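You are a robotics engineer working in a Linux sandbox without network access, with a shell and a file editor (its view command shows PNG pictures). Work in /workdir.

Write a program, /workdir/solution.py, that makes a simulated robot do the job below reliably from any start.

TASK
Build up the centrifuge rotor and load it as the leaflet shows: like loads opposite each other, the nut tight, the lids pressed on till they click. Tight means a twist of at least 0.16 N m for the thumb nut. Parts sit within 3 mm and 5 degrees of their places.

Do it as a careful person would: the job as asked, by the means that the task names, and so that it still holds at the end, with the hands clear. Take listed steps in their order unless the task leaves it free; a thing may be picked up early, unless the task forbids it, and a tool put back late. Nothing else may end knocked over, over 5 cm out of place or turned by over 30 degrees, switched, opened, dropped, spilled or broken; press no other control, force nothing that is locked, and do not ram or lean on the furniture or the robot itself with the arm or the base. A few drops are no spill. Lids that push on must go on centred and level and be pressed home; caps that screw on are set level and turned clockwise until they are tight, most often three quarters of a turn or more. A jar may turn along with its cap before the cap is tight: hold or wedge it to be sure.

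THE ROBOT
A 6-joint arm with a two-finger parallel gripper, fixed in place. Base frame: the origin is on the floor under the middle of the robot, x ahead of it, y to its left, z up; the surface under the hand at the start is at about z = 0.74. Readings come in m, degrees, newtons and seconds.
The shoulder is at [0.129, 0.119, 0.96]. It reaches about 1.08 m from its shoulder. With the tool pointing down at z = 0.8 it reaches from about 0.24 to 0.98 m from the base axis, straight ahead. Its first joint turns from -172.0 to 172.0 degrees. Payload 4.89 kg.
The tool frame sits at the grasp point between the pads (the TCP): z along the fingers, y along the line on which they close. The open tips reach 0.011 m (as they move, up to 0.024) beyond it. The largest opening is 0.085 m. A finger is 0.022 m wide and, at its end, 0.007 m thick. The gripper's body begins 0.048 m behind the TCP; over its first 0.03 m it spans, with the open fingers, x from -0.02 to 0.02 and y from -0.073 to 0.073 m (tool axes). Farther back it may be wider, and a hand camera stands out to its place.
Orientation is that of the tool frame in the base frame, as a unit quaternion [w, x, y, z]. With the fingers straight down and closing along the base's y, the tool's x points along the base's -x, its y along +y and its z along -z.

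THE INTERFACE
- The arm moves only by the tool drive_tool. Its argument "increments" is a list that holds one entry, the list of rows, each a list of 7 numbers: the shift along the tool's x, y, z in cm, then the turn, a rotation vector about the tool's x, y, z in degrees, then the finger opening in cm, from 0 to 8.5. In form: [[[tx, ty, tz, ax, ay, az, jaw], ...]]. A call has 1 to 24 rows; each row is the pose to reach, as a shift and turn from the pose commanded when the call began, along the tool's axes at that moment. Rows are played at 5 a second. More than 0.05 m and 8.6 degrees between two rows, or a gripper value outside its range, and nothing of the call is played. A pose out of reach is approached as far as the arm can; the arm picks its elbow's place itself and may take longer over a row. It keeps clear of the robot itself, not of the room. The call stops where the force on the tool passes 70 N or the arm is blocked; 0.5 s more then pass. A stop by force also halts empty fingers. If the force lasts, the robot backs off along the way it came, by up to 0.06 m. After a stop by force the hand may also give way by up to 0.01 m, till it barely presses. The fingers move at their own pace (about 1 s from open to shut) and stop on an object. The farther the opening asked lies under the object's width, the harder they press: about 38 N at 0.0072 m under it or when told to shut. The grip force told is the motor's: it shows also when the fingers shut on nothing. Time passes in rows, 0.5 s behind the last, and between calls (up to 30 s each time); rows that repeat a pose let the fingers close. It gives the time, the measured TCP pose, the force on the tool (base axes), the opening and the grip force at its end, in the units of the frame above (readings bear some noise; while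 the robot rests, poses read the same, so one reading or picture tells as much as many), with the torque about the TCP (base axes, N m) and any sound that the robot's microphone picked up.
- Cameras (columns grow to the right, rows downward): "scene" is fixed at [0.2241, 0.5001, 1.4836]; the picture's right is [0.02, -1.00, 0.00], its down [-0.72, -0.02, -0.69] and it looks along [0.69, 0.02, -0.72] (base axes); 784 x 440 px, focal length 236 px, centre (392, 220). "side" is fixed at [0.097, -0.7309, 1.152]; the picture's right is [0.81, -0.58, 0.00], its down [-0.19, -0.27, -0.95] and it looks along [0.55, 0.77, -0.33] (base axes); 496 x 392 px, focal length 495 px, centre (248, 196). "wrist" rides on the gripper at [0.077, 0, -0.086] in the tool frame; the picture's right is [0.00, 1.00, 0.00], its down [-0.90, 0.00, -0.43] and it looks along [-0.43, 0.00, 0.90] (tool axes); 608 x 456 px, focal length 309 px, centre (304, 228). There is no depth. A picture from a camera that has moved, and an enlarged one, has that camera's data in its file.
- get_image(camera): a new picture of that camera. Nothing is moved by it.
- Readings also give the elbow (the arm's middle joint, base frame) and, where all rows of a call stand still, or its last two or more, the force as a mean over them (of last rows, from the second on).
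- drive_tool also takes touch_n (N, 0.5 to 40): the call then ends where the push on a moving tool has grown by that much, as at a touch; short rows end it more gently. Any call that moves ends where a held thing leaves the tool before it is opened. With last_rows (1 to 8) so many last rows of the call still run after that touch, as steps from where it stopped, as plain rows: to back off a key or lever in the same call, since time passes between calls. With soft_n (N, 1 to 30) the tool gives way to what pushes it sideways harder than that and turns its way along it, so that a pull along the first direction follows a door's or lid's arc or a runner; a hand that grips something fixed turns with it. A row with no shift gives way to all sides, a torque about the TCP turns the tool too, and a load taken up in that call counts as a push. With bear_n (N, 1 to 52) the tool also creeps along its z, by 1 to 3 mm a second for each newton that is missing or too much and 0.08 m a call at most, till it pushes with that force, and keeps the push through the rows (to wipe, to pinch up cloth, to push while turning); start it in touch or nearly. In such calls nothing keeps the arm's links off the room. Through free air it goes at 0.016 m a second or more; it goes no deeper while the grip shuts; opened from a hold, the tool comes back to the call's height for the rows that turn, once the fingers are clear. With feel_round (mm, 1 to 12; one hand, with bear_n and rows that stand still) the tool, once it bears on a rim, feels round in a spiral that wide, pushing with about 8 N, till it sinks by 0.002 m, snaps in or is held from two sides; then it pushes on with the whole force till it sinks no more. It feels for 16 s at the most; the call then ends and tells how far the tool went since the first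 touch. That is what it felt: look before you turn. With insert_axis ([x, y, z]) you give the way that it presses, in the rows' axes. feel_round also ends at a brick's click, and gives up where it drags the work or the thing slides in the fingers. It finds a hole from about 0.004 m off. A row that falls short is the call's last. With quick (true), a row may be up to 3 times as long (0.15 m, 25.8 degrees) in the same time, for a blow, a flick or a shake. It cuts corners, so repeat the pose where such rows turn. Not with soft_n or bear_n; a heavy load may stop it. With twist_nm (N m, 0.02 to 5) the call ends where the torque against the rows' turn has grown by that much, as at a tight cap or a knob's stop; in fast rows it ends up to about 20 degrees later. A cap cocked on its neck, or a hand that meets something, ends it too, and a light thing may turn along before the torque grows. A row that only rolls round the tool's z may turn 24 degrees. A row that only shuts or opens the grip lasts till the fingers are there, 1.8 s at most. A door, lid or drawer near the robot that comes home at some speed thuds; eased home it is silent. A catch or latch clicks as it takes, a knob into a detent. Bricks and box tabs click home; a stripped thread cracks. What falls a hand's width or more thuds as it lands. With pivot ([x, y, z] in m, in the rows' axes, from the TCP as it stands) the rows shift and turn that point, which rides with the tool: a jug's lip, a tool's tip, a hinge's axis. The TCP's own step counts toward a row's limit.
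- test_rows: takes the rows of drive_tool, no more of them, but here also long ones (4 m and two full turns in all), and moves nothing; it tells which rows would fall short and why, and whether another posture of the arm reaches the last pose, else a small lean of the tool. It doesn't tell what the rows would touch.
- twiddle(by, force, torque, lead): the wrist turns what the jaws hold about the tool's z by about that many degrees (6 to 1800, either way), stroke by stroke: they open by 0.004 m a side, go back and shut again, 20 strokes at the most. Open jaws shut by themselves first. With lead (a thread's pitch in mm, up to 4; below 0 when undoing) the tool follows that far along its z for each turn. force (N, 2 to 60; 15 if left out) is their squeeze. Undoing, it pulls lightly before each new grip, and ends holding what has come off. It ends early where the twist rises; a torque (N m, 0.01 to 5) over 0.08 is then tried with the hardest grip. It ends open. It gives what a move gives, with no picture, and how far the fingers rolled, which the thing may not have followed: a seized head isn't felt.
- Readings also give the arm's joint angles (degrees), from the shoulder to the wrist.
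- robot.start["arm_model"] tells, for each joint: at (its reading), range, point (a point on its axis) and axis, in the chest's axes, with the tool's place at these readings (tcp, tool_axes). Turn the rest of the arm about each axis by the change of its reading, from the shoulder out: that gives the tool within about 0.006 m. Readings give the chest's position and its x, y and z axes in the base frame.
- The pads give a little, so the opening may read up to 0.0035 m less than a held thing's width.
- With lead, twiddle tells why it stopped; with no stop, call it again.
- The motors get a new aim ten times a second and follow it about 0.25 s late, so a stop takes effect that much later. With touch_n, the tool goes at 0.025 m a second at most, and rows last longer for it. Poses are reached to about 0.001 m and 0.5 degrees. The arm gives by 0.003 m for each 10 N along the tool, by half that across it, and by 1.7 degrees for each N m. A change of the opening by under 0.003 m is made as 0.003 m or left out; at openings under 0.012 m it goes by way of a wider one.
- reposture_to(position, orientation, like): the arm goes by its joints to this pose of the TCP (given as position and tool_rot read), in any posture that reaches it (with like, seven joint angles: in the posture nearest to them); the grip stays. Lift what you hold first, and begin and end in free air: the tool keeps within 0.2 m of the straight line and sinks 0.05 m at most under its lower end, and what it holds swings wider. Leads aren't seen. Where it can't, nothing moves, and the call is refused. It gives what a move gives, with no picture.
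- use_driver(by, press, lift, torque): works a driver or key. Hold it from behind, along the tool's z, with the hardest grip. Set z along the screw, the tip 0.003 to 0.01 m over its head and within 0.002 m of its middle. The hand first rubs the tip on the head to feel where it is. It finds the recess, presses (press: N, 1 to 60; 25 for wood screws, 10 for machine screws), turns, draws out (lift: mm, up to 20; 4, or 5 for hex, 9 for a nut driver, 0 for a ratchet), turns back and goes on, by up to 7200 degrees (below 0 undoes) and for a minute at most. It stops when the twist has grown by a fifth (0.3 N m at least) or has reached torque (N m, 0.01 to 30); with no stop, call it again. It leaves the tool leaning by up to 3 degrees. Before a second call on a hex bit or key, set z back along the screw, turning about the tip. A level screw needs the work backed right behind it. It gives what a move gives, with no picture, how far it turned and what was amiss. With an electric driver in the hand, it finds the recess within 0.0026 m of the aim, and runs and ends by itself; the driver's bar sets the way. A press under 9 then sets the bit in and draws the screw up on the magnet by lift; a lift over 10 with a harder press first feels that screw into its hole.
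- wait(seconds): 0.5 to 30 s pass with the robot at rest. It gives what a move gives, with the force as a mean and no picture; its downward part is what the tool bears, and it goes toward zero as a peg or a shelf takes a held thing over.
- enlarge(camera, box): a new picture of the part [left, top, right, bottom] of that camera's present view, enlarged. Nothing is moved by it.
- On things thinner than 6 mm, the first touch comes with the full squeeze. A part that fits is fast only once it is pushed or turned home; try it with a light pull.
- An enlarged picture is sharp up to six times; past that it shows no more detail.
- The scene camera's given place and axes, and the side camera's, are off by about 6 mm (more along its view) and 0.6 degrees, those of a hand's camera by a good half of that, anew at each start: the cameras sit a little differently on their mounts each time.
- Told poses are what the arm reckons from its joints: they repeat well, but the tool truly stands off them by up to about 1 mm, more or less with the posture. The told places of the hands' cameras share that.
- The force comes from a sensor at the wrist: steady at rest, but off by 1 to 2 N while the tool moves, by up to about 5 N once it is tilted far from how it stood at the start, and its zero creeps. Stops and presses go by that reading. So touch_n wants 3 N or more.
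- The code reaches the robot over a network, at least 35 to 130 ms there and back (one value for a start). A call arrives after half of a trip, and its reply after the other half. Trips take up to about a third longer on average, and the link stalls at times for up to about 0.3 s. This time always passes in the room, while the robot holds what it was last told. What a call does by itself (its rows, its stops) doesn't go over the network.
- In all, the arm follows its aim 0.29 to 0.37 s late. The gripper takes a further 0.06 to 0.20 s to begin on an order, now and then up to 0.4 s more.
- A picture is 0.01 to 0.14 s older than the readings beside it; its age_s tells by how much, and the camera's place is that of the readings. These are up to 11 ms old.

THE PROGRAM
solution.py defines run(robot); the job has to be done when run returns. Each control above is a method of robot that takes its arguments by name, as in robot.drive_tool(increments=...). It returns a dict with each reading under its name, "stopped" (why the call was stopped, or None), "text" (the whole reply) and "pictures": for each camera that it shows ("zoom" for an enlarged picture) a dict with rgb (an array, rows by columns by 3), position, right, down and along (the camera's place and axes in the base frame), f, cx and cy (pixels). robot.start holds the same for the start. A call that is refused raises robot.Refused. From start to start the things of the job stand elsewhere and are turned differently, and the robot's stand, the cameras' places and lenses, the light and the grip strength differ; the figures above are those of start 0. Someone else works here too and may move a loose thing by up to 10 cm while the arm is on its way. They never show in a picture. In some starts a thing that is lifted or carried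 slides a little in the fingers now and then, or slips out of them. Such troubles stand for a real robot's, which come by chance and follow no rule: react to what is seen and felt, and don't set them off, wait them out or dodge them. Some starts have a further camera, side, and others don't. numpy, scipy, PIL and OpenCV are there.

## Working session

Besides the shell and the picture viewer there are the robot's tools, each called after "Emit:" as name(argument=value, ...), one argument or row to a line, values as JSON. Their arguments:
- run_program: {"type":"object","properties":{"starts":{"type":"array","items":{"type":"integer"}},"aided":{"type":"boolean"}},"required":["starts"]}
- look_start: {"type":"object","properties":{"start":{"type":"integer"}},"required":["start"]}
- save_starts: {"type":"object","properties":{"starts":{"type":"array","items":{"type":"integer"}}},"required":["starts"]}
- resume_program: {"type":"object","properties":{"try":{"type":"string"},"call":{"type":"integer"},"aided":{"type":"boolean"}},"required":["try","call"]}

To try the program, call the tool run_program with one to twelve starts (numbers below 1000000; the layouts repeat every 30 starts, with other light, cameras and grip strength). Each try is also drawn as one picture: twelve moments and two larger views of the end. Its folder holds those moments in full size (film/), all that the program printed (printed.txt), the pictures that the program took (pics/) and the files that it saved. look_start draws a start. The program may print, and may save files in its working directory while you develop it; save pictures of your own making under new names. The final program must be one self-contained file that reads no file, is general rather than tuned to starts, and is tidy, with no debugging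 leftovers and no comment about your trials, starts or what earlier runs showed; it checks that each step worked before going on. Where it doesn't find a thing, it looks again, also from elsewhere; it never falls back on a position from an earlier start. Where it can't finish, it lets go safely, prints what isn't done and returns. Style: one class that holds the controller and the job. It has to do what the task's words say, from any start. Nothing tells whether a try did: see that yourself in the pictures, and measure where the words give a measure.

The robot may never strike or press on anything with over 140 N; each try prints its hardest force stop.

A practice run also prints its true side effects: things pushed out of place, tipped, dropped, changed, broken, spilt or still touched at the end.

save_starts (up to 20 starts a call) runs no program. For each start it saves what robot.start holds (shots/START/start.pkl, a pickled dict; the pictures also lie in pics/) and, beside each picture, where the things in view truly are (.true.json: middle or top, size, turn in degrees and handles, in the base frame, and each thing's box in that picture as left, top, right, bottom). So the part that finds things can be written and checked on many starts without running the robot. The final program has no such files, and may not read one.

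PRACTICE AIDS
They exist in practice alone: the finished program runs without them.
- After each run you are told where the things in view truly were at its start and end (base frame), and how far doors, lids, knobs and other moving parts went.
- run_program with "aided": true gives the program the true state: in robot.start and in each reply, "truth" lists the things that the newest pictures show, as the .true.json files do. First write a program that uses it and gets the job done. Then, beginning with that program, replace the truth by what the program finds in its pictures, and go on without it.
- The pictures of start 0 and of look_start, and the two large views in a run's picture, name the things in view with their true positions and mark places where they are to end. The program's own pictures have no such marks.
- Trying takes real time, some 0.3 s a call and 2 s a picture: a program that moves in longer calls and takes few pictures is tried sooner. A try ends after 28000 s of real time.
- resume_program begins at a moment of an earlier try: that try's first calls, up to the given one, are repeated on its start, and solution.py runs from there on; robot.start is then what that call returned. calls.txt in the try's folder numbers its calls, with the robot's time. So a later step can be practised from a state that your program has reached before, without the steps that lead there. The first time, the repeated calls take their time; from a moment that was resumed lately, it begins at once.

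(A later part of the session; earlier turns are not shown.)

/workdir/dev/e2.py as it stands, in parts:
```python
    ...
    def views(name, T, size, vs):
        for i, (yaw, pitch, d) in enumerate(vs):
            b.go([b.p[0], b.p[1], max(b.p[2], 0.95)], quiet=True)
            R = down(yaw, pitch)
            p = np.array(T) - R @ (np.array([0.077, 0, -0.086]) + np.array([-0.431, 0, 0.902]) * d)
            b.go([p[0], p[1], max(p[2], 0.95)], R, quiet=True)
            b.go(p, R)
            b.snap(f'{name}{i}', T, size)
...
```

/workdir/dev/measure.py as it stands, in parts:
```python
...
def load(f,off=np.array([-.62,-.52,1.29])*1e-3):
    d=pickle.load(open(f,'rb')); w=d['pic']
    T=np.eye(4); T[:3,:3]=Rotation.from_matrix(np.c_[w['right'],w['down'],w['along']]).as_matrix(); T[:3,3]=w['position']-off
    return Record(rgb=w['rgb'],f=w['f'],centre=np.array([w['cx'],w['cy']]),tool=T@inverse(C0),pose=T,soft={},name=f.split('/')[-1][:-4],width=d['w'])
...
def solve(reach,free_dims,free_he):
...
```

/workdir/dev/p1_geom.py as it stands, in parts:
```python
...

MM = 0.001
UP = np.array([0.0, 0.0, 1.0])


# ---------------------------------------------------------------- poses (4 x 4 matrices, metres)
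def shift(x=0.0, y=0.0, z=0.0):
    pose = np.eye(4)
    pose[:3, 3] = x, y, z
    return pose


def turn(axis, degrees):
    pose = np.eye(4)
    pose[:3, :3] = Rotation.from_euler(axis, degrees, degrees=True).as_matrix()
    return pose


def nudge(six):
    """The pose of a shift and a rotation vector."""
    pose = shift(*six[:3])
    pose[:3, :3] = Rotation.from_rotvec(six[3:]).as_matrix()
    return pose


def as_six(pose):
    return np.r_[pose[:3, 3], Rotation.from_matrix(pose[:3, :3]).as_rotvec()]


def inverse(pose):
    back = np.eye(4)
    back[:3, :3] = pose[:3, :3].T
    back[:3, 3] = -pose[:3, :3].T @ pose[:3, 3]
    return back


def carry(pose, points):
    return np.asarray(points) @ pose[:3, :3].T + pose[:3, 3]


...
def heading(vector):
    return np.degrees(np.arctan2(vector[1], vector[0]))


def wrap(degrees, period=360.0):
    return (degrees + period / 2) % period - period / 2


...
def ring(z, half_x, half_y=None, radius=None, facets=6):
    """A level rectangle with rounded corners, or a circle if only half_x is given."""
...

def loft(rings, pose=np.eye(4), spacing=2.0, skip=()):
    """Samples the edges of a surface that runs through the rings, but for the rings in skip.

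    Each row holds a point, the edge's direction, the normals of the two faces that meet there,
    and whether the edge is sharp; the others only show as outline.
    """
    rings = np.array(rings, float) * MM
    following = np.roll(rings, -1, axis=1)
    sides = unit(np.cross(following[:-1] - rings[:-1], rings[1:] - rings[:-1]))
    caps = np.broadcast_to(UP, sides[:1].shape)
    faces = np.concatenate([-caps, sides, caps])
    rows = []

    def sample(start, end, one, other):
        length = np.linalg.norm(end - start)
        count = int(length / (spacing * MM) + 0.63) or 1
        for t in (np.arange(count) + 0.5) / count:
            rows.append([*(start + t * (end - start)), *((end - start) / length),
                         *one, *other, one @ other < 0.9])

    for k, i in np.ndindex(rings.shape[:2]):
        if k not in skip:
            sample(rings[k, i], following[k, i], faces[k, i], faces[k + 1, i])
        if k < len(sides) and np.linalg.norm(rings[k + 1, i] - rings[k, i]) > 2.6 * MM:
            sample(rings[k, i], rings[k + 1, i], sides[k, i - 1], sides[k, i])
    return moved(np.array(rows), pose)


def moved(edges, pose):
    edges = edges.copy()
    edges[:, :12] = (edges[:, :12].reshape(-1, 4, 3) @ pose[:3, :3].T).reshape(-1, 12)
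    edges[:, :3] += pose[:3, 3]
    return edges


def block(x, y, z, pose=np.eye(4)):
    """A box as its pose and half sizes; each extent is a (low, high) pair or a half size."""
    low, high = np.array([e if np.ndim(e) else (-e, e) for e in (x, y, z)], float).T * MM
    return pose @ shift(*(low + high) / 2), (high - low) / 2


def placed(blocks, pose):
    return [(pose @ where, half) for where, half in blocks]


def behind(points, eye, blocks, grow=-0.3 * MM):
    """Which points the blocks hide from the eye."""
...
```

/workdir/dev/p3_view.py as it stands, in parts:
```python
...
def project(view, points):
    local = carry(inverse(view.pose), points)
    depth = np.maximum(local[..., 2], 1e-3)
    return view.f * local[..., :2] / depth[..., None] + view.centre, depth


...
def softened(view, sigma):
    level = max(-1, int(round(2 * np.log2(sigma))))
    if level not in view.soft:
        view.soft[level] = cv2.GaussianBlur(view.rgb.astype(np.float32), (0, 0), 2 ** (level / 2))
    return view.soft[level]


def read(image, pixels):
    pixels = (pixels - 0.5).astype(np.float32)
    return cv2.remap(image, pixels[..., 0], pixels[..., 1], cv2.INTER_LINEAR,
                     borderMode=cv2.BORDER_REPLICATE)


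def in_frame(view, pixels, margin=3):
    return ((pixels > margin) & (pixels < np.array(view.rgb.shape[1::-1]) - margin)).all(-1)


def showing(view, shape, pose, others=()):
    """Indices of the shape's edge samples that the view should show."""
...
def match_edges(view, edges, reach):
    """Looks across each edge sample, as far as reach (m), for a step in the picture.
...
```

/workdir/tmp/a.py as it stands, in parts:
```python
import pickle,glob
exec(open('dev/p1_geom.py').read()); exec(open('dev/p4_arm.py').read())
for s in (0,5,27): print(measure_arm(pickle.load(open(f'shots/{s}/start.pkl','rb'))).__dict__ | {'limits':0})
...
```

View /workdir/tmp/m.png

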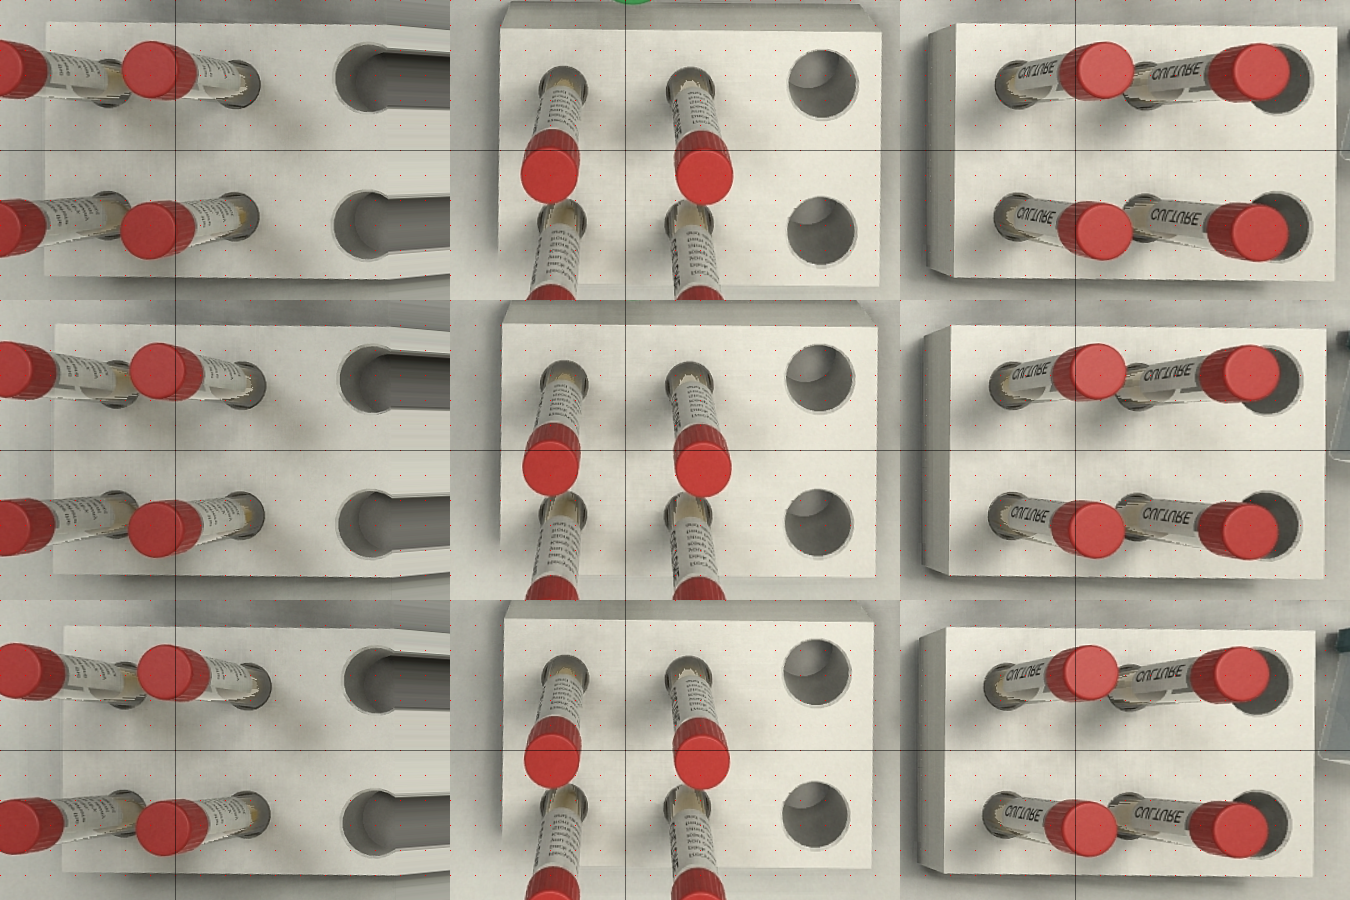

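```bash
cd /workdir; python - <<'E'
s=open('dev/p1_geom.py').read()
s=s.replace('''def loft(rings, pose=np.eye(4), spacing=2.0, skip=()):
    """Samples the edges of a surface that runs through the rings, but for the rings in skip.

    Each row holds a point, the edge's direction, the normals of the two faces that meet there,
    and whether the edge is sharp; the others only show as outline.
    """''','''def loft(rings, pose=np.eye(4), spacing=2.0, skip=(), painted=True):
    """Samples the edges of a surface that runs through the rings, but for the rings in skip.

    Each row holds a point, the edge's direction, the normals of the two faces that meet there,
    whether the edge is sharp (the others only show as outline) and whether it has the part's colour.
    """''').replace("*one, *other, one @ other < 0.9])","*one, *other, one @ other < 0.9, painted])")
s=s.replace("MM = 0.001\n","MM = 0.001\nTABLE = 0.74\nWIDEST = 0.085\n")
open('dev/p1_geom.py','w').write(s)
E
cat > dev/p2_kinds.py <<'E'


# ---------------------------------------------------------------- the parts (z up from the foot)

def disc(radius, z):
    """Blocks that fill a cylinder."""
    return [block(0.92 * radius, 0.38 * radius, z, turn('z', a)) for a in (0, 45, 90, 135)]


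def make_kind(name, count, paint, period, edges, solid, hull, rests=(), grips=()):
    """A kind of part.

    It looks the same after a turn by period (0: any turn). Its solid blocks hide things, and its
    hull blocks are kept clear of. Rests are the turns in which it can lie, besides upright.
    Grips are pairs of a closing direction and a width, with the heights at which to take it.
    """
    edges = np.vstack(edges)
    poses = []
    for rest in [np.eye(4), *rests]:
        points = carry(rest, edges[:, :3])
        low, high = points.min(0), points.max(0)
        poses.append(shift(*-(low + high)[:2] / 2, -low[2]) @ rest)
    return Record(name=name, count=count, paint=paint, period=period, edges=edges, solid=solid,
                  hull=hull, rests=poses, grips=grips, height=edges[:, 2].max(),
                  radius=np.hypot(edges[:, 0], edges[:, 1]).max(),
                  skin=np.unique(np.round(edges[:, :3] / 0.005), axis=0, return_index=True)[1])


def stand_kind():
    edges = [loft([ring(0, 95, 95, 2, 2), ring(10, 95, 95, 2, 2), ring(11, 94, 94, 1, 2)], spacing=6),
             loft([ring(11, 22), ring(15, 17), ring(46, 17)], skip=[1]),
             loft([ring(46, 7, 7, 1.6, 3), ring(76.7, 7, 7, 1.6, 3), ring(80, 5, 5, 0.1, 3)]),
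             loft([ring(80, 4), ring(93, 4), ring(95, 3)], skip=[0, 1])]
    solid = [block(94, 94, (0, 11)), *disc(17, (11, 46)), block(6.5, 6.5, (46, 77)), block(3, 3, (80, 93))]
    hull = [block(95, 95, (0, 11)), block(17, 17, (11, 46)), block(7, 7, (46, 95))]
    return make_kind('stand', 1, 'plain', 90, edges, solid, hull)


def rotor_kind():
    half = [(75.2, 0), (81.1, 5.9), (81.1, 22), (73.5, 22), (70, 18.5), (70, 11.5),
            (62.2, 11.5), (62.2, 18.5), (58.7, 22)]
    outline = np.array(half + [(-x, z) for x, z in half[::-1]])
    arm = loft([np.c_[outline, np.full(len(outline), y)] for y in (29.9, 36.8)], turn('x', 90), 4)
    hub = loft([ring(12, 16, 16, 9.3), ring(35, 16, 16, 9.3), ring(36, 15, 15, 8.3),
                ring(36, 7.2, 7.2, 0.2, 1)[np.repeat(np.arange(8), [4, 3] * 4)]
                + np.linspace(0, 0.01, 28)[:, None], ring(34, 7.2, 7.2, 0.2)], skip=[0, 4])
    y = (-36.8, -29.9)
    beam = [block(59, y, (0, 22)), block(75, y, (0, 11.5)),
            block((73, 81), y, (6, 22)), block((-81, -73), y, (6, 22))]
    quarters = [turn('z', a) for a in (0, 90, 180, 270)]
    solid = [b for q in quarters for b in placed(beam, q)]
    solid += [block(31, 31, (0, 12)), block(15.5, 11, (0, 35)), block(11, 15.5, (0, 35))]
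    hull = [block(81.1, y, (0, 22), q) for q in quarters] + [block(31, 31, (0, 12)), block(16, 16, (0, 36))]
    return make_kind('rotor', 1, 'black', 90, [moved(arm, q) for q in quarters] + [hub], solid, hull,
                     [turn('x', 180)], [(0, 32, [29]), (90, 32, [29])])


def nut_kind():
    edges = [loft([ring(2, 4.4), ring(0, 4.4), ring(0, 15.1), ring(16, 15.1), ring(16, 4.4), ring(14, 4.4)],
                  skip=[0, 5])]
    return make_kind('nut', 1, 'yellow', 0, edges, disc(15, (0, 16)), disc(15.1, (0, 16)),
                     [turn('x', 90)], [(0, 30, [11])])


def bucket_kind():
    wall = [ring(z, 29 - inset, 20 - inset, 6 - inset)
            for z, inset in [(0, 1.6), (2, 0), (65.3, 0), (66.3, 1), (66.3, 2), (65.3, 3), (64, 3)]]
    pin = loft([ring(29, 3.5)[::2], ring(36.3, 3.5)[::2], ring(37, 2.8)[::2]],
               shift(z=0.0492) @ turn('y', 90), skip=[1])
    return make_kind('bucket', 4, 'plain', 180, [loft(wall, spacing=3, skip=[6]), pin, moved(pin, turn('z', 180))],
                     [block(28, 19, (1, 63))], [block(29, 20, (0, 66.3)), block(37, 3.5, (45.7, 52.7))],
                     [turn('x', 90), turn('y', 80.3), turn('x', 180)],
                     [(90, 40, [57, 33]), (0, 58, [61, 30])])


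def adapter_kind(paint, radius, holes):
    body = [ring(z, 25.55 - inset, 16.55 - inset, 2, 1) for z, inset in [(0, 1), (1.7, 0), (73, 0)]]
    bores = [loft([ring(73, radius + 4), ring(73, radius + 1), ring(72, radius), ring(70, radius)],
                  shift(x * MM), skip=[0, 3]) for x in holes]
    return make_kind(paint + ' adapter', 2, paint, 180, [loft(body, spacing=3), *bores],
                     [block(24.5, 15.5, (1, 71))], [block(25.6, 16.6, (0, 73))],
                     [turn('x', 90), turn('y', 90), turn('x', 180)],
                     [(90, 33, [68, 45]), (0, 51, [68, 45])])


def vial_kind(name, count, paint, body, cap, shoulder, height):
    edges = [loft([ring(0, body - 1), ring(1, body), ring(shoulder, body)], spacing=4, skip=[2], painted=False),
             loft([ring(shoulder, cap), ring(height - 1, cap), ring(height, cap - 1)])]
    return make_kind(name, count, paint, 0, edges, disc(cap, (shoulder, height - 1)) + disc(body, (1, shoulder)),
                     disc(cap, (0, height)), [turn('x', 89)], [(0, 2 * cap, [height - 9])])


def lid_kind():
    rim = loft([ring(0, 32.2, 23.3, 7.8), ring(8, 32.2, 23.3, 7.8), ring(10.25, 29.9, 21, 5.6)])
    dome = loft([ring(10.25, 29.9, 21, 5.6), ring(55, 29.9, 21, 5.6), ring(57.2, 27.7, 18.8, 3.4)],
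                spacing=4, skip=[0], painted=False)
    return make_kind('lid', 4, 'teal', 180, [rim, dome], [block(30.7, 21.8, (0.5, 8))],
                     [block(32.2, 23.3, (0, 10)), block(29.9, 21, (10, 57.2))],
                     [turn('x', 92.6), turn('y', 92.6), turn('x', 180)],
                     [(90, 42, [40]), (0, 60, [40, 33])])


def rack_kind():
    holes = [(x, side * y, r) for x, y, r in [(-50.5, 26, 9.5), (-0.5, 26, 9.5), (51.5, 29, 13.5)]
             for side in (1, -1)]
    bores = [loft([ring(35, r + 3), ring(35, r), ring(33, r)], shift(x * MM, y * MM), skip=[0, 2])[::2]
             for x, y, r in holes]
    body = loft([ring(0, 75, 50, 0.5, 1), ring(35, 75, 50, 0.5, 1)], spacing=5)
    return make_kind('rack', 1, 'plain', 360, [body, *bores], [block(74, 49, (0, 34))], [block(75, 50, (0, 35))])


STAND, ROTOR, NUT, BUCKET, LID, RACK = (
    stand_kind(), rotor_kind(), nut_kind(), bucket_kind(), lid_kind(), rack_kind())
BLUE, YELLOW = adapter_kind('blue', 8.5, [-12.5, 12.5]), adapter_kind('yellow', 13, [0])
TUBE = vial_kind('tube', 4, 'red', 7.8, 9.2, 87, 101)
BOTTLE = vial_kind('bottle', 2, 'green', 12.5, 13.7, 86.5, 100.3)
KINDS = [BLUE, YELLOW, BOTTLE, TUBE, ROTOR, LID, NUT, STAND, RACK, BUCKET]
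E
python - <<'E'
s=open('/workdir/dev/p2_kinds.py').read()
s=s.replace('''                ring(36, 7.2, 7.2, 0.2, 1)[np.repeat(np.arange(8), [4, 3] * 4)]
                + np.linspace(0, 0.01, 28)[:, None], ring(34, 7.2, 7.2, 0.2)], skip=[0, 4])''','''                ring(36, 7.2, 7.2, 0.2), ring(34, 7.2, 7.2, 0.2)], skip=[0, 4])''')
open('/workdir/dev/p2_kinds.py','w').write(s)
E
cat >> dev/p4_arm.py <<'E'


def tip_reach(width):
    """How far the finger tips reach beyond the tool's origin at this opening."""
    return np.sqrt(0.0565 ** 2 - (width / 2 - 0.005) ** 2) - 0.0314


def hand_blocks(width):
    """The hand in the tool frame: pads first, then links, palm, body and camera."""
    h, t = width / 2 / MM, tip_reach(width) / MM
    finger = [(11, (h, h + 6.5), (t - 37.5, t)), (7.5, (h + 6.5, h + 13.5), (t - 45, t - 6)),
              (14, (h, h + 32), (t - 60, t - 38)), (19.5, (20, 61 + 12 * h / 42.5), (-95, t - 55))]
    return [block(*sizes, turn('z', a)) for sizes in finger for a in (0, 180)] + [
        block(20, 42, (-100, -48)), block(36, 36, (-220, -97)),
        block((-57, -33), 15, (-122, -78)), block((62, 100), 13, (-118, -78))]
E
cat > dev/p5_find.py <<'E'


# ---------------------------------------------------------------- fitting shapes to pictures

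def paints(rgb, white):
    """Masks of the parts' colours in a picture whose white is known."""
    level = cv2.GaussianBlur(rgb.astype(np.float32), (0, 0), 0.7) / white.astype(np.float32)
    hue, sat, value = cv2.split(cv2.cvtColor(level, cv2.COLOR_RGB2HSV))
    masks = {name: (np.abs(wrap(hue - middle)) < half) & (sat > least) & (value > 0.16)
             for name, middle, half, least in [('red', 0, 20, 0.4), ('yellow', 45, 19, 0.45), ('green', 135, 27, 0.33),
                                               ('teal', 186, 20, 0.2), ('blue', 222, 17, 0.4)]}
    masks['black'] = (value < 0.36) & ((sat < 0.35) | (value < 0.16))
    masks['plain'] = (value > 0.3) & (sat < 0.2)
    return masks


def tint(view, paint):
    if not view.paints:
        view.paints = paints(view.rgb, view.white)
    return cv2.dilate(view.paints[paint].astype(np.float32), np.ones((3, 3)))


def misfit(view, kind, pose, reach, others):
    """For each edge sample in view: its point, the way it is pulled, how far, and the weight."""
    edges = moved(kind.edges[showing(view, kind, pose, view.hand + others)], pose)
    if len(edges) < 12:
        return None
    pixels, across, offset, strength, scale = match_edges(view, edges, reach)
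    local = carry(inverse(view.pose), edges[:, :3])
    pull = np.c_[across, -(across * local[:, :2]).sum(1) / local[:, 2]] @ view.pose[:3, :3].T
    gap = offset * scale
    weight = strength / (1 + (gap / np.maximum(reach / 2, scale)) ** 2) ** 2
    return Record(points=edges[:, :3], pixels=pixels, painted=edges[:, 13] > 0, pull=pull, gap=gap,
                  weight=weight * min(1, 60 / len(edges)) / ((0.2 * MM) ** 2 + (0.5 * scale) ** 2),
                  met=strength * np.exp(-(gap / np.hypot(0.4 * MM, 0.8 * scale)) ** 2))


def slopes(found, frame):
    """How the gaps change with a small shift and turn in the frame."""
    pull = found.pull @ frame[:3, :3]
    return np.c_[pull, np.cross(carry(inverse(frame), found.points), pull)]


def spread(x, y, z, about_x, about_y, about_z):
    """What is expected of a pose's error (mm, degrees), as weights."""
    return np.r_[np.array([x, y, z]) * MM, np.radians([about_x, about_y, about_z])] ** -2


ON_TABLE = spread(20, 20, 0.01, 0.01, 0.01, 30)


def fit(kind, pose, views, others, prior=ON_TABLE, frame=None, reaches=(4, 3, 2, 1.2, 0.8)):
    """The pose near the given one at which the kind's edges best meet those in the views."""
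    frame = shift(*carry(pose, [0, 0, kind.height / 2])) if frame is None else frame
    local, six = inverse(frame) @ pose, np.zeros(6)
    for reach in reaches:
        matrix, vector = np.diag(prior), -prior * six
        for view in views:
            found = misfit(view, kind, pose, reach * MM, others)
            if found:
                rows = slopes(found, frame)
                matrix += rows.T @ (rows * found.weight[:, None])
                vector += rows.T @ (found.weight * found.gap)
        six = as_six(nudge(np.linalg.solve(matrix, vector)) @ nudge(six))
        pose = frame @ nudge(six) @ local
    return pose


def support(kind, pose, views, others):
    """How well the views bear out the kind at this pose (0 to 1), and on how many samples."""
    met, colour = [], []
    for view in views:
        found = misfit(view, kind, pose, 1.0 * MM, others)
        if found:
            met.extend(found.met)
            colour.extend(read(tint(view, kind.paint), found.pixels[None])[0, found.painted])
    if not colour:
        return 0.0, 0
    return np.mean(met) * min(1.0, np.mean(colour) / 0.6), len(met)


def from_above(view, side=720, f=300.0):
    """A view turned to look straight down: how its edges run, its colours, and where it is valid."""
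    if view.plan is None:
        flat = (np.stack(np.meshgrid(*[np.arange(side) + 0.5] * 2), -1) - side / 2) / f
        eye = view.pose[:3, 3]
        points = eye + np.dstack([flat, -np.ones((side, side))])
        pixels = project(view, points)[0]
        hidden = behind(points[3::6, 3::6].reshape(-1, 3), eye, view.hand, 2 * MM).reshape(side // 6, -1)
        valid = in_frame(view, pixels) & ~hidden.repeat(6, 0).repeat(6, 1)
        picture = read(softened(view, 0.7), pixels) / view.white.mean()
        dx, dy = (cv2.Sobel(picture, cv2.CV_32F, *order) / 8 for order in ((1, 0), (0, 1)))
        run = np.dstack([(dx * dx - dy * dy).mean(2), (2 * dx * dy).mean(2)])
        run /= (dx * dx + dy * dy).mean(2)[..., None] + 0.02 ** 2
        view.plan = Record(f=f, pixels=pixels, valid=valid.astype(np.float32),
                           run=cv2.GaussianBlur(run.astype(np.float32), (0, 0), 1.0))
    return view.plan


class Levels:
    """What several views agree on at each height over a patch of the table."""

    CELL, RISE = 0.003, 0.005

    def __init__(self, views, low, high):
        self.views, self.low, self.maps = views, np.array(low), {}
        self.size = tuple(int(n) for n in (np.array(high) - low) / self.CELL)

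    def at(self, level, paint=None):
        """The edge directions, or the share of a colour, at a level."""
        if (level, paint) not in self.maps:
            total = 0
            for view in self.views:
                plan, eye = from_above(view), view.pose[:3, 3]
                if (paint, 'plan') not in view.soft:
                    layer = plan.run if paint is None else read(tint(view, paint), plan.pixels)[..., None]
                    view.soft[paint, 'plan'] = np.dstack([layer * plan.valid[..., None], plan.valid])
                scale = plan.f / (eye[2] - TABLE - level * self.RISE)
                warp = np.c_[np.eye(2) * scale * self.CELL, (self.low - eye[:2]) * scale + (len(plan.valid) - 1) / 2]
                total = total + cv2.warpAffine(view.soft[paint, 'plan'], warp, self.size,
                                               flags=cv2.INTER_LINEAR | cv2.WARP_INVERSE_MAP)
            self.maps[level, paint] = [total[..., k] / (total[..., -1] + 0.3) for k in range(total.shape[2] - 1)]
        return self.maps[level, paint]

    def guesses(self, kind, rest, count):
        """The likeliest poses of a kind that rests in the given way."""
        above = Record(pose=shift(z=3) @ turn('x', 180), f=100, centre=np.array([50, 50]), rgb=np.zeros((100, 100)))
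        edges = moved(kind.edges[showing(above, kind, rest)], rest)
        cells = np.unique(np.round(edges[:, :3] / (kind.radius / 5 + 0.001)), axis=0, return_index=True)[1]
        edges = edges[cells]
        painted = edges[edges[:, 13] > 0]
        painted = painted[::len(painted) // 12 + 1]
        upright = abs(rest[2, 2]) > 0.9
        span = (kind.period or 1) if upright else 360
        extent = np.hypot(edges[:, 0], edges[:, 1]).max()
        yaws = np.linspace(0, span, int(np.radians(span) * extent / 0.006) + 1, endpoint=False)
        pad = int(extent / self.CELL) + 2
        height, width = self.size[1] - 2 * pad, self.size[0] - 2 * pad

        def window(edge, paint=None):
            col, row = np.round(edge[:2] / self.CELL).astype(int) + pad
            return [layer[row:row + height, col:col + width] for layer in self.at(round(edge[2] / self.RISE), paint)]

        best, best_yaw = np.zeros((2, height, width), np.float32)
        for yaw in yaws:
            score = np.zeros_like(best)
            for edge in moved(edges, turn('z', yaw)):
                angle = 2 * np.arctan2(edge[3], -edge[4])
                for layer, factor in zip(window(edge), (np.cos(angle), np.sin(angle))):
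                    score = cv2.scaleAdd(layer, factor / len(edges), score)
            score *= np.minimum(1, sum(window(e, kind.paint)[0] for e in moved(painted, turn('z', yaw))) / (0.6 * len(painted)))
            best_yaw[score > best] = yaw
            best = np.maximum(best, score)
        rows, cols = np.nonzero((best == ndimage.maximum_filter(best, 7)) & (best > 0.08))
        order = np.argsort(-best[rows, cols])[:count]
        return [(best[r,c],shift(*self.low + (np.array([c, r]) + pad) * self.CELL, TABLE) @ turn('z', best_yaw[r, c]) @ rest)
                for r, c in zip(rows[order], cols[order])]
E
cat > dev/data.py <<'E'
import pickle,glob,time,sys
for f in ('p1_geom','p2_kinds','p3_view','p4_arm','p5_find'): exec(compile(open(f'dev/{f}.py').read(),f,'exec'))
def load_run(d,he=None):
    D=pickle.load(open(d+'/data.pkl','rb')); V=[]
    for v in D['views']:
        V.append(Record(rgb=cv2.imdecode(v['png'],1),f=v['f'],centre=np.array(v['c']),tool=v['tool'],pose=v['tool']@(D['told'] if he is None else he),soft={},tag=v['tag'],width=v['width'],paints={},plan=None,hand=placed(hand_blocks(v['width'])[:-2],v['tool'])))
    px=np.vstack([v.rgb[::4,::4].reshape(-1,3) for v in V if v.tag=='survey']).astype(float); b=px.min(1)
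    print('per view white',[np.percentile(v.rgb.min(2),90) for v in V if v.tag=='survey'])
    white=np.median(px[b>=0.75*np.percentile(b,95)],0)
    for v in V: v.white=white
    return V,D['told'],D['things']
E
cat > tmp/t.py <<'E'
exec(open('dev/data.py').read())
for k in KINDS: print(k.name,len(k.edges),len(k.skin),round(k.radius,3))
V,told,things=load_run('runs/011_start'+sys.argv[1]); S=[v for v in V if v.tag=='survey']; print(S[0].white)
t=time.time(); L=Levels(S,(.05,-.9),(1.25,1.0))
for k in KINDS:
    rest=k.rests[1] if k is LID else k.rests[0]
    if k is TUBE: rest=shift(z=.005)@rest
    g=L.guesses(k,rest,k.count+3); print(k.name,round(time.time()-t,1))
    for sc,p in g:
        p=fit(k,p,S,[],reaches=(4,3,2,2)); q,n=support(k,p,S,[]); c=carry(p,[0,0,k.height/2])
        e=min(things,key=lambda th:np.hypot(*(c[:2]-th['centre'][:2])))
        print('   %.2f %.2f %5d'%(sc,q,n),c.round(3),round(heading(p[:,0])),e['name'],(1e3*(c[:2]-e['centre'][:2])).round(),round(wrap(heading(p[:,0])-e['yaw'],90)))
E
python tmp/t.py 27
```

```text
blue adapter 612 179 0.029
yellow adapter 516 158 0.029
bottle 1088 356 0.014
tube 1088 204 0.009
rotor 1540 716 0.089
lid 948 254 0.037
nut 768 136 0.015
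stand 1788 537 0.134
rack 552 339 0.09
bucket 1212 246 0.037
per view white [np.float64(187.0), np.float64(184.0), np.float64(201.0), np.float64(201.0), np.float64(204.0), np.float64(189.0), np.float64(183.0), np.float64(190.0), np.float64(178.0), np.float64(169.0), np.float64(138.0), np.float64(147.0), np.float64(96.0), np.float64(106.0), np.float64(98.0), np.float64(85.0)]
[180. 190. 190.]Traceback (most recent call last):
  File "/workdir/tmp/t.py", line 8, in <module>
    g=L.guesses(k,rest,k.count+3); print(k.name,round(time.time()-t,1))
  File "p5_find", line 149, in guesses
  File "p5_find", line 142, in window
  File "p5_find", line 114, in at
  File "p5_find", line 92, in from_above
  File "p5_find", line 92, in <genexpr>
cv2.error: OpenCV(4.12.0) /io/opencv/modules/imgproc/src/filter.simd.hpp:3096: error: (-213:The function/feature is not implemented) Unsupported combination of buffer format (=22), and destination format (=21) in function 'getLinearColumnFilter'
```

```bash
cd /workdir; sed -i 's|picture = read(softened(view, 0.7), pixels) / view.white.mean()|picture = read(softened(view, 0.7), pixels) / float(view.white.mean())|' dev/p5_find.py
python - <<'E'
s=open('dev/data.py').read()
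s=s.replace("    print('per view white',[np.percentile(v.rgb.min(2),90) for v in V if v.tag=='survey'])\n","")
s=s.replace("    for v in V: v.white=white\n","    for v in V: v.white=white/white.mean()*np.percentile(v.rgb[::4,::4].mean(2),92)\n")
open('dev/data.py','w').write(s)
E
python tmp/t.py 27
```

```text
blue adapter 612 179 0.029
yellow adapter 516 158 0.029
bottle 1088 356 0.014
tube 1088 204 0.009
rotor 1540 716 0.089
lid 948 254 0.037
nut 768 136 0.015
stand 1788 537 0.134
rack 552 339 0.09
bucket 1212 246 0.037
[188.03571429 198.48214286 198.48214286]
blue adapter 10.5
   0.62 0.60  1133 [ 0.287 -0.397  0.777] 49 tube adapter [1. 2.] 1
   0.59 0.53  1726 [ 0.497 -0.514  0.777] 10 tube adapter [0. 1.] 1
   0.32 0.17  1393 [ 0.305 -0.381  0.777] 31 tube adapter [19. 18.] -17
   0.31 0.25  1166 [ 0.305 -0.396  0.776] 138 tube adapter [19.  3.] 0
   0.30 0.23  1044 [ 0.287 -0.414  0.777] 136 tube adapter [  1. -15.] -2
yellow adapter 14.4
   0.63 0.49  1346 [ 0.415 -0.386  0.777] 125 tube adapter [1. 2.] -2
   0.61 0.42  1370 [ 0.593 -0.615  0.777] 94 tube adapter [ 2. -0.] -1
   0.18 0.10  1721 [ 0.59  -0.577  0.777] 89 tube adapter [-1. 38.] -6
   0.10 0.06  1373 [ 0.566 -0.609  0.777] 77 tube adapter [-25.   6.] -18
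   0.10 0.07   693 [ 0.751 -0.573  0.777] 56 culture tube [ 67. -89.] 0
bottle 19.4
   0.61 0.44   800 [ 0.604 -0.078  0.79 ] 19 specimen bottle [-1.  1.] -19
   0.50 0.35   406 [ 0.863 -0.291  0.79 ] 72 specimen bottle [ 2. -1.] 24
tube 22.9
   0.62 0.36   552 [ 0.686 -0.484  0.796] -93 culture tube [2. 0.] 31
   0.61 0.33   543 [ 0.713 -0.442  0.796] -21 culture tube [1. 0.] 13
   0.61 0.35   582 [ 0.641 -0.453  0.796] 20 culture tube [0. 2.] -36
   0.60 0.33   626 [ 0.671 -0.412  0.796] -7 culture tube [2. 1.] 27
   0.10 0.13   304 [ 0.95  -0.306  0.795] 6 specimen bottle [ 89. -16.] -42
rotor 30.9
   0.23 0.26  1932 [ 1.088 -0.009  0.758] 44 centrifuge rotor [5. 1.] -5
   0.13 0.12  2766 [1.043 0.039 0.758] 48 centrifuge rotor [-40.  49.] -1
   0.12 0.09  1783 [ 1.052 -0.06   0.758] 47 centrifuge rotor [-31. -50.] -2
   0.08 0.12  1565 [ 1.095 -0.048  0.758] 71 centrifuge rotor [ 12. -38.] 22
lid 41.1
   0.36 0.52  1642 [ 0.556 -0.277  0.762] -146 culture tube [-113.  136.] -22
   0.25 0.31  2001 [ 0.491 -0.347  0.762] 96 tube adapter [77. 41.] -31
   0.23 0.59  1190 [ 0.349 -0.465  0.762] -61 tube adapter [ 63. -66.] -19
   0.22 0.41  1704 [ 0.507 -0.172  0.762] -172 specimen bottle [-98. -93.] -30
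   0.19 0.30  1541 [ 0.582 -0.315  0.762] 34 culture tube [-87.  98.] -22
   0.15 0.28  1582 [ 0.389 -0.442  0.762] 119 tube adapter [-25. -54.] -8
   0.14 0.28  1653 [ 0.517 -0.219  0.762] 8 specimen bottle [ -88. -140.] -30
nut 42.8
   0.60 0.56   818 [0.752 0.015 0.748] -3 rotor bucket [-105.  -44.] 42
   0.23 0.23   712 [ 0.417 -0.371  0.748] -3 tube adapter [ 3. 17.] -40
   0.22 0.27   144 [ 1.042 -0.641  0.748] -4 culture tube [ 330. -199.] 30
   0.19 0.22   856 [ 0.59  -0.593  0.748] -5 tube adapter [-1. 22.] -10
stand 50.4
   0.50 0.45  3401 [ 0.731 -0.213  0.788] 38 rotor stand [1. 1.] 0
   0.24 0.17  1557 [1.013 0.253 0.787] 45 rotor bucket [95. 47.] 20
   0.21 0.24  1387 [ 1.002 -0.388  0.787] 48 specimen bottle [141. -98.] 0
   0.20 0.22  2025 [ 0.932 -0.46   0.788] 52 specimen bottle [  71. -170.] 4
rack 53.6
   0.39 0.34  1473 [ 0.664 -0.468  0.758] -122 culture tube [-20.  16.] 2
   0.25 0.35  1184 [ 0.698 -0.463  0.758] -33 culture tube [-14. -21.] 1
   0.24 0.24  1232 [ 0.671 -0.506  0.758] -34 culture tube [-13. -22.] 0
   0.23 0.23   646 [ 0.776 -0.588  0.757] -49 culture tube [  92. -104.] -15
bucket 54.9
   0.35 0.51  1025 [0.921 0.207 0.773] 115 rotor bucket [3. 1.] 0
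   0.34 0.44  1628 [0.961 0.088 0.773] 161 rotor bucket [ 3. -0.] -1
   0.34 0.18  1860 [ 0.416 -0.387  0.773] 126 tube adapter [2. 1.] -1
   0.32 0.42  1846 [ 0.845 -0.081  0.773] 11 rotor bucket [2. 2.] 0
   0.29 0.36   906 [ 0.758 -0.552  0.773] 52 culture tube [ 74. -68.] -4
   0.29 0.44  1810 [0.858 0.06  0.773] 138 rotor bucket [1. 1.] 3
   0.29 0.44   826 [ 0.788 -0.576  0.773] 44 culture tube [104. -92.] -12
```

```bash
cd /workdir; python -m cProfile -s tottime tmp/t.py 2 2>&1 | grep -v "^   0\.[01]" | head -85
```

```text
blue adapter 612 179 0.029
yellow adapter 516 158 0.029
bottle 1088 356 0.014
tube 1088 204 0.009
rotor 1540 716 0.089
lid 948 254 0.037
nut 768 136 0.015
stand 1788 537 0.134
rack 552 339 0.09
bucket 1212 246 0.037
[198.9363354  197.11956522 188.94409938]
blue adapter 29.2
   0.62 0.65  2672 [0.448 0.078 0.777] 10 tube adapter [-0.  1.] -1
   0.60 0.66  1938 [ 0.829 -0.12   0.777] 105 tube adapter [-0.  0.] 1
   0.33 0.23  1768 [ 0.821 -0.096  0.777] 112 tube adapter [-8. 24.] 8
   0.31 0.24  2235 [0.473 0.081 0.777] 3 tube adapter [25.  4.] -8
   0.28 0.20  1950 [ 0.813 -0.11   0.777] 12 tube adapter [-16.  10.] -2
yellow adapter 33.2
   0.69 0.62  1407 [0.578 0.017 0.777] 139 tube adapter [-1.  0.] -1
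   0.65 0.63  1519 [0.474 0.193 0.777] 157 tube adapter [-1.  0.] 0
   0.22 0.10   419 [1.073 0.224 0.777] 9 specimen bottle [290. -29.] 5
bottle 35.9
   0.61 0.67   707 [0.533 0.09  0.79 ] 14 specimen bottle [-1.  1.] -11
   0.60 0.66   613 [0.782 0.254 0.79 ] 12 specimen bottle [-1.  1.] 8
tube 39.0
   0.64 0.57   788 [0.715 0.061 0.795] 0 culture tube [-1.  1.] 0
   0.62 0.57   784 [0.663 0.061 0.796] 4 culture tube [-1.  1.] 4
   0.60 0.54   610 [0.715 0.011 0.796] 33 culture tube [-1.  1.] 33
   0.56 0.57   712 [0.663 0.011 0.795] -8 culture tube [-1.  1.] -8
rotor 44.1
   0.36 0.59  3983 [0.684 0.542 0.758] 20 centrifuge rotor [0. 1.] 0
lid 52.2
   0.36 0.54  1562 [ 0.79  -0.001  0.762] -78 culture tube [ 74. -11.] 12
   0.34 0.58  1576 [ 0.491 -0.237  0.762] 117 tube adapter [ -88. -254.] -23
   0.33 0.61  1674 [ 0.594 -0.134  0.762] -135 tube adapter [  15. -151.] -5
   0.21 0.46  2754 [ 0.446 -0.128  0.762] 35 tube adapter [-133. -145.] -15
nut 54.0
   0.61 0.79   856 [0.763 0.341 0.748] -2 specimen bottle [-20.  88.] -6
   0.41 0.38   157 [1.128 0.227 0.748] -1 specimen bottle [345. -26.] -5
   0.22 0.23   805 [0.566 0.021 0.748] -1 tube adapter [-13.   4.] 39
stand 57.3
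   0.55 0.54  3937 [0.619 0.236 0.787] 1 rotor stand [-1.  1.] 1
   0.23 0.12  2394 [0.489 0.745 0.787] 0 rotor bucket [-51. 160.] 1
   0.23 0.12  2380 [0.489 0.734 0.787] 0 rotor bucket [-51. 149.] 1
   0.22 0.13  2209 [ 0.989 -0.265  0.788] 0 tube adapter [ 160. -145.] -14
rack 60.6
   0.48 0.66  1651 [0.689 0.011 0.758] -90 culture tube [25.  1.] 0
   0.24 0.19  1083 [0.932 0.048 0.758] -175 tube adapter [103. 168.] -9
   0.24 0.37  1521 [0.714 0.036 0.758] 0 culture tube [ -2. -24.] 0
   0.23 0.31  1641 [ 0.715 -0.014  0.758] 0 culture tube [ -1. -24.] 0
bucket 62.0
   0.40 0.54  2062 [0.584 0.387 0.773] 158 rotor bucket [-1.  0.] 1
   0.39 0.55  2284 [0.48  0.453 0.773] 11 rotor bucket [-1.  0.] -1
   0.38 0.57  1495 [0.455 0.573 0.773] 169 rotor bucket [-1.  1.] 0
   0.34 0.23  1986 [0.473 0.191 0.773] 159 tube adapter [-2. -2.] 2
   0.32 0.48  1625 [0.539 0.585 0.773] 92 rotor bucket [-1.  0.] 3
   0.30 0.23  1982 [0.578 0.014 0.773] 138 tube adapter [-1. -3.] -2
   0.29 0.32  1343 [0.9   0.057 0.773] 95 culture tube [184.  -3.] 5
         1530914 function calls (1514590 primitive calls) in 65.857 seconds

   Ordered by: internal time

   ncalls  tottime  percall  cumtime  percall filename:lineno(function)
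    24165   12.822    0.001   12.822    0.001 {method 'astype' of 'numpy.ndarray' objects}
    17041    7.907    0.000    7.914    0.000 p1_geom:47(carry)
      560    6.756    0.012   25.434    0.045 p5_find:82(from_above)
     6778    6.297    0.001   14.205    0.002 p3_view:4(project)
    49734    5.393    0.000    5.393    0.000 {method 'reduce' of 'numpy.ufunc' objects}
     5043    3.628    0.001   17.389    0.003 p3_view:28(read)
    25752    3.276    0.000    3.276    0.000 {scaleAdd}
      560    2.830    0.005    2.830    0.005 {warpAffine}
     7396    2.246    0.000    6.117    0.001 p1_geom:123(behind)
       48    1.874    0.039    1.953    0.041 p5_find:92(<genexpr>)
     5043    1.396    0.000    1.396    0.000 {remap}
      160    1.049    0.007    1.054    0.007 _shape_base_impl.py:676(dstack)
     1536    0.848    0.001    2.857    0.002 p3_view:54(match_edges)
     3690    0.737    0.000    7.755    0.002 p3_view:38(showing)
       10    0.694    0.069   51.586    5.159 p5_find:125(guesses)
    15548    0.545    0.000   46.328    0.003 p5_find:109(at)
     1787    0.439    0.000   20.956    0.012 {built-in method builtins.sum}
    15548    0.383    0.000   47.002    0.003 p5_find:140(window)
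      126    0.341    0.003    0.341    0.003 p1_geom:59(wrap)
     6144    0.330    0.000    1.013    0.000 p3_view:69(<genexpr>)
     4224    0.276    0.000    0.312    0.000 p1_geom:106(moved)
       48    0.275    0.006    0.275    0.006 {GaussianBlur}
```

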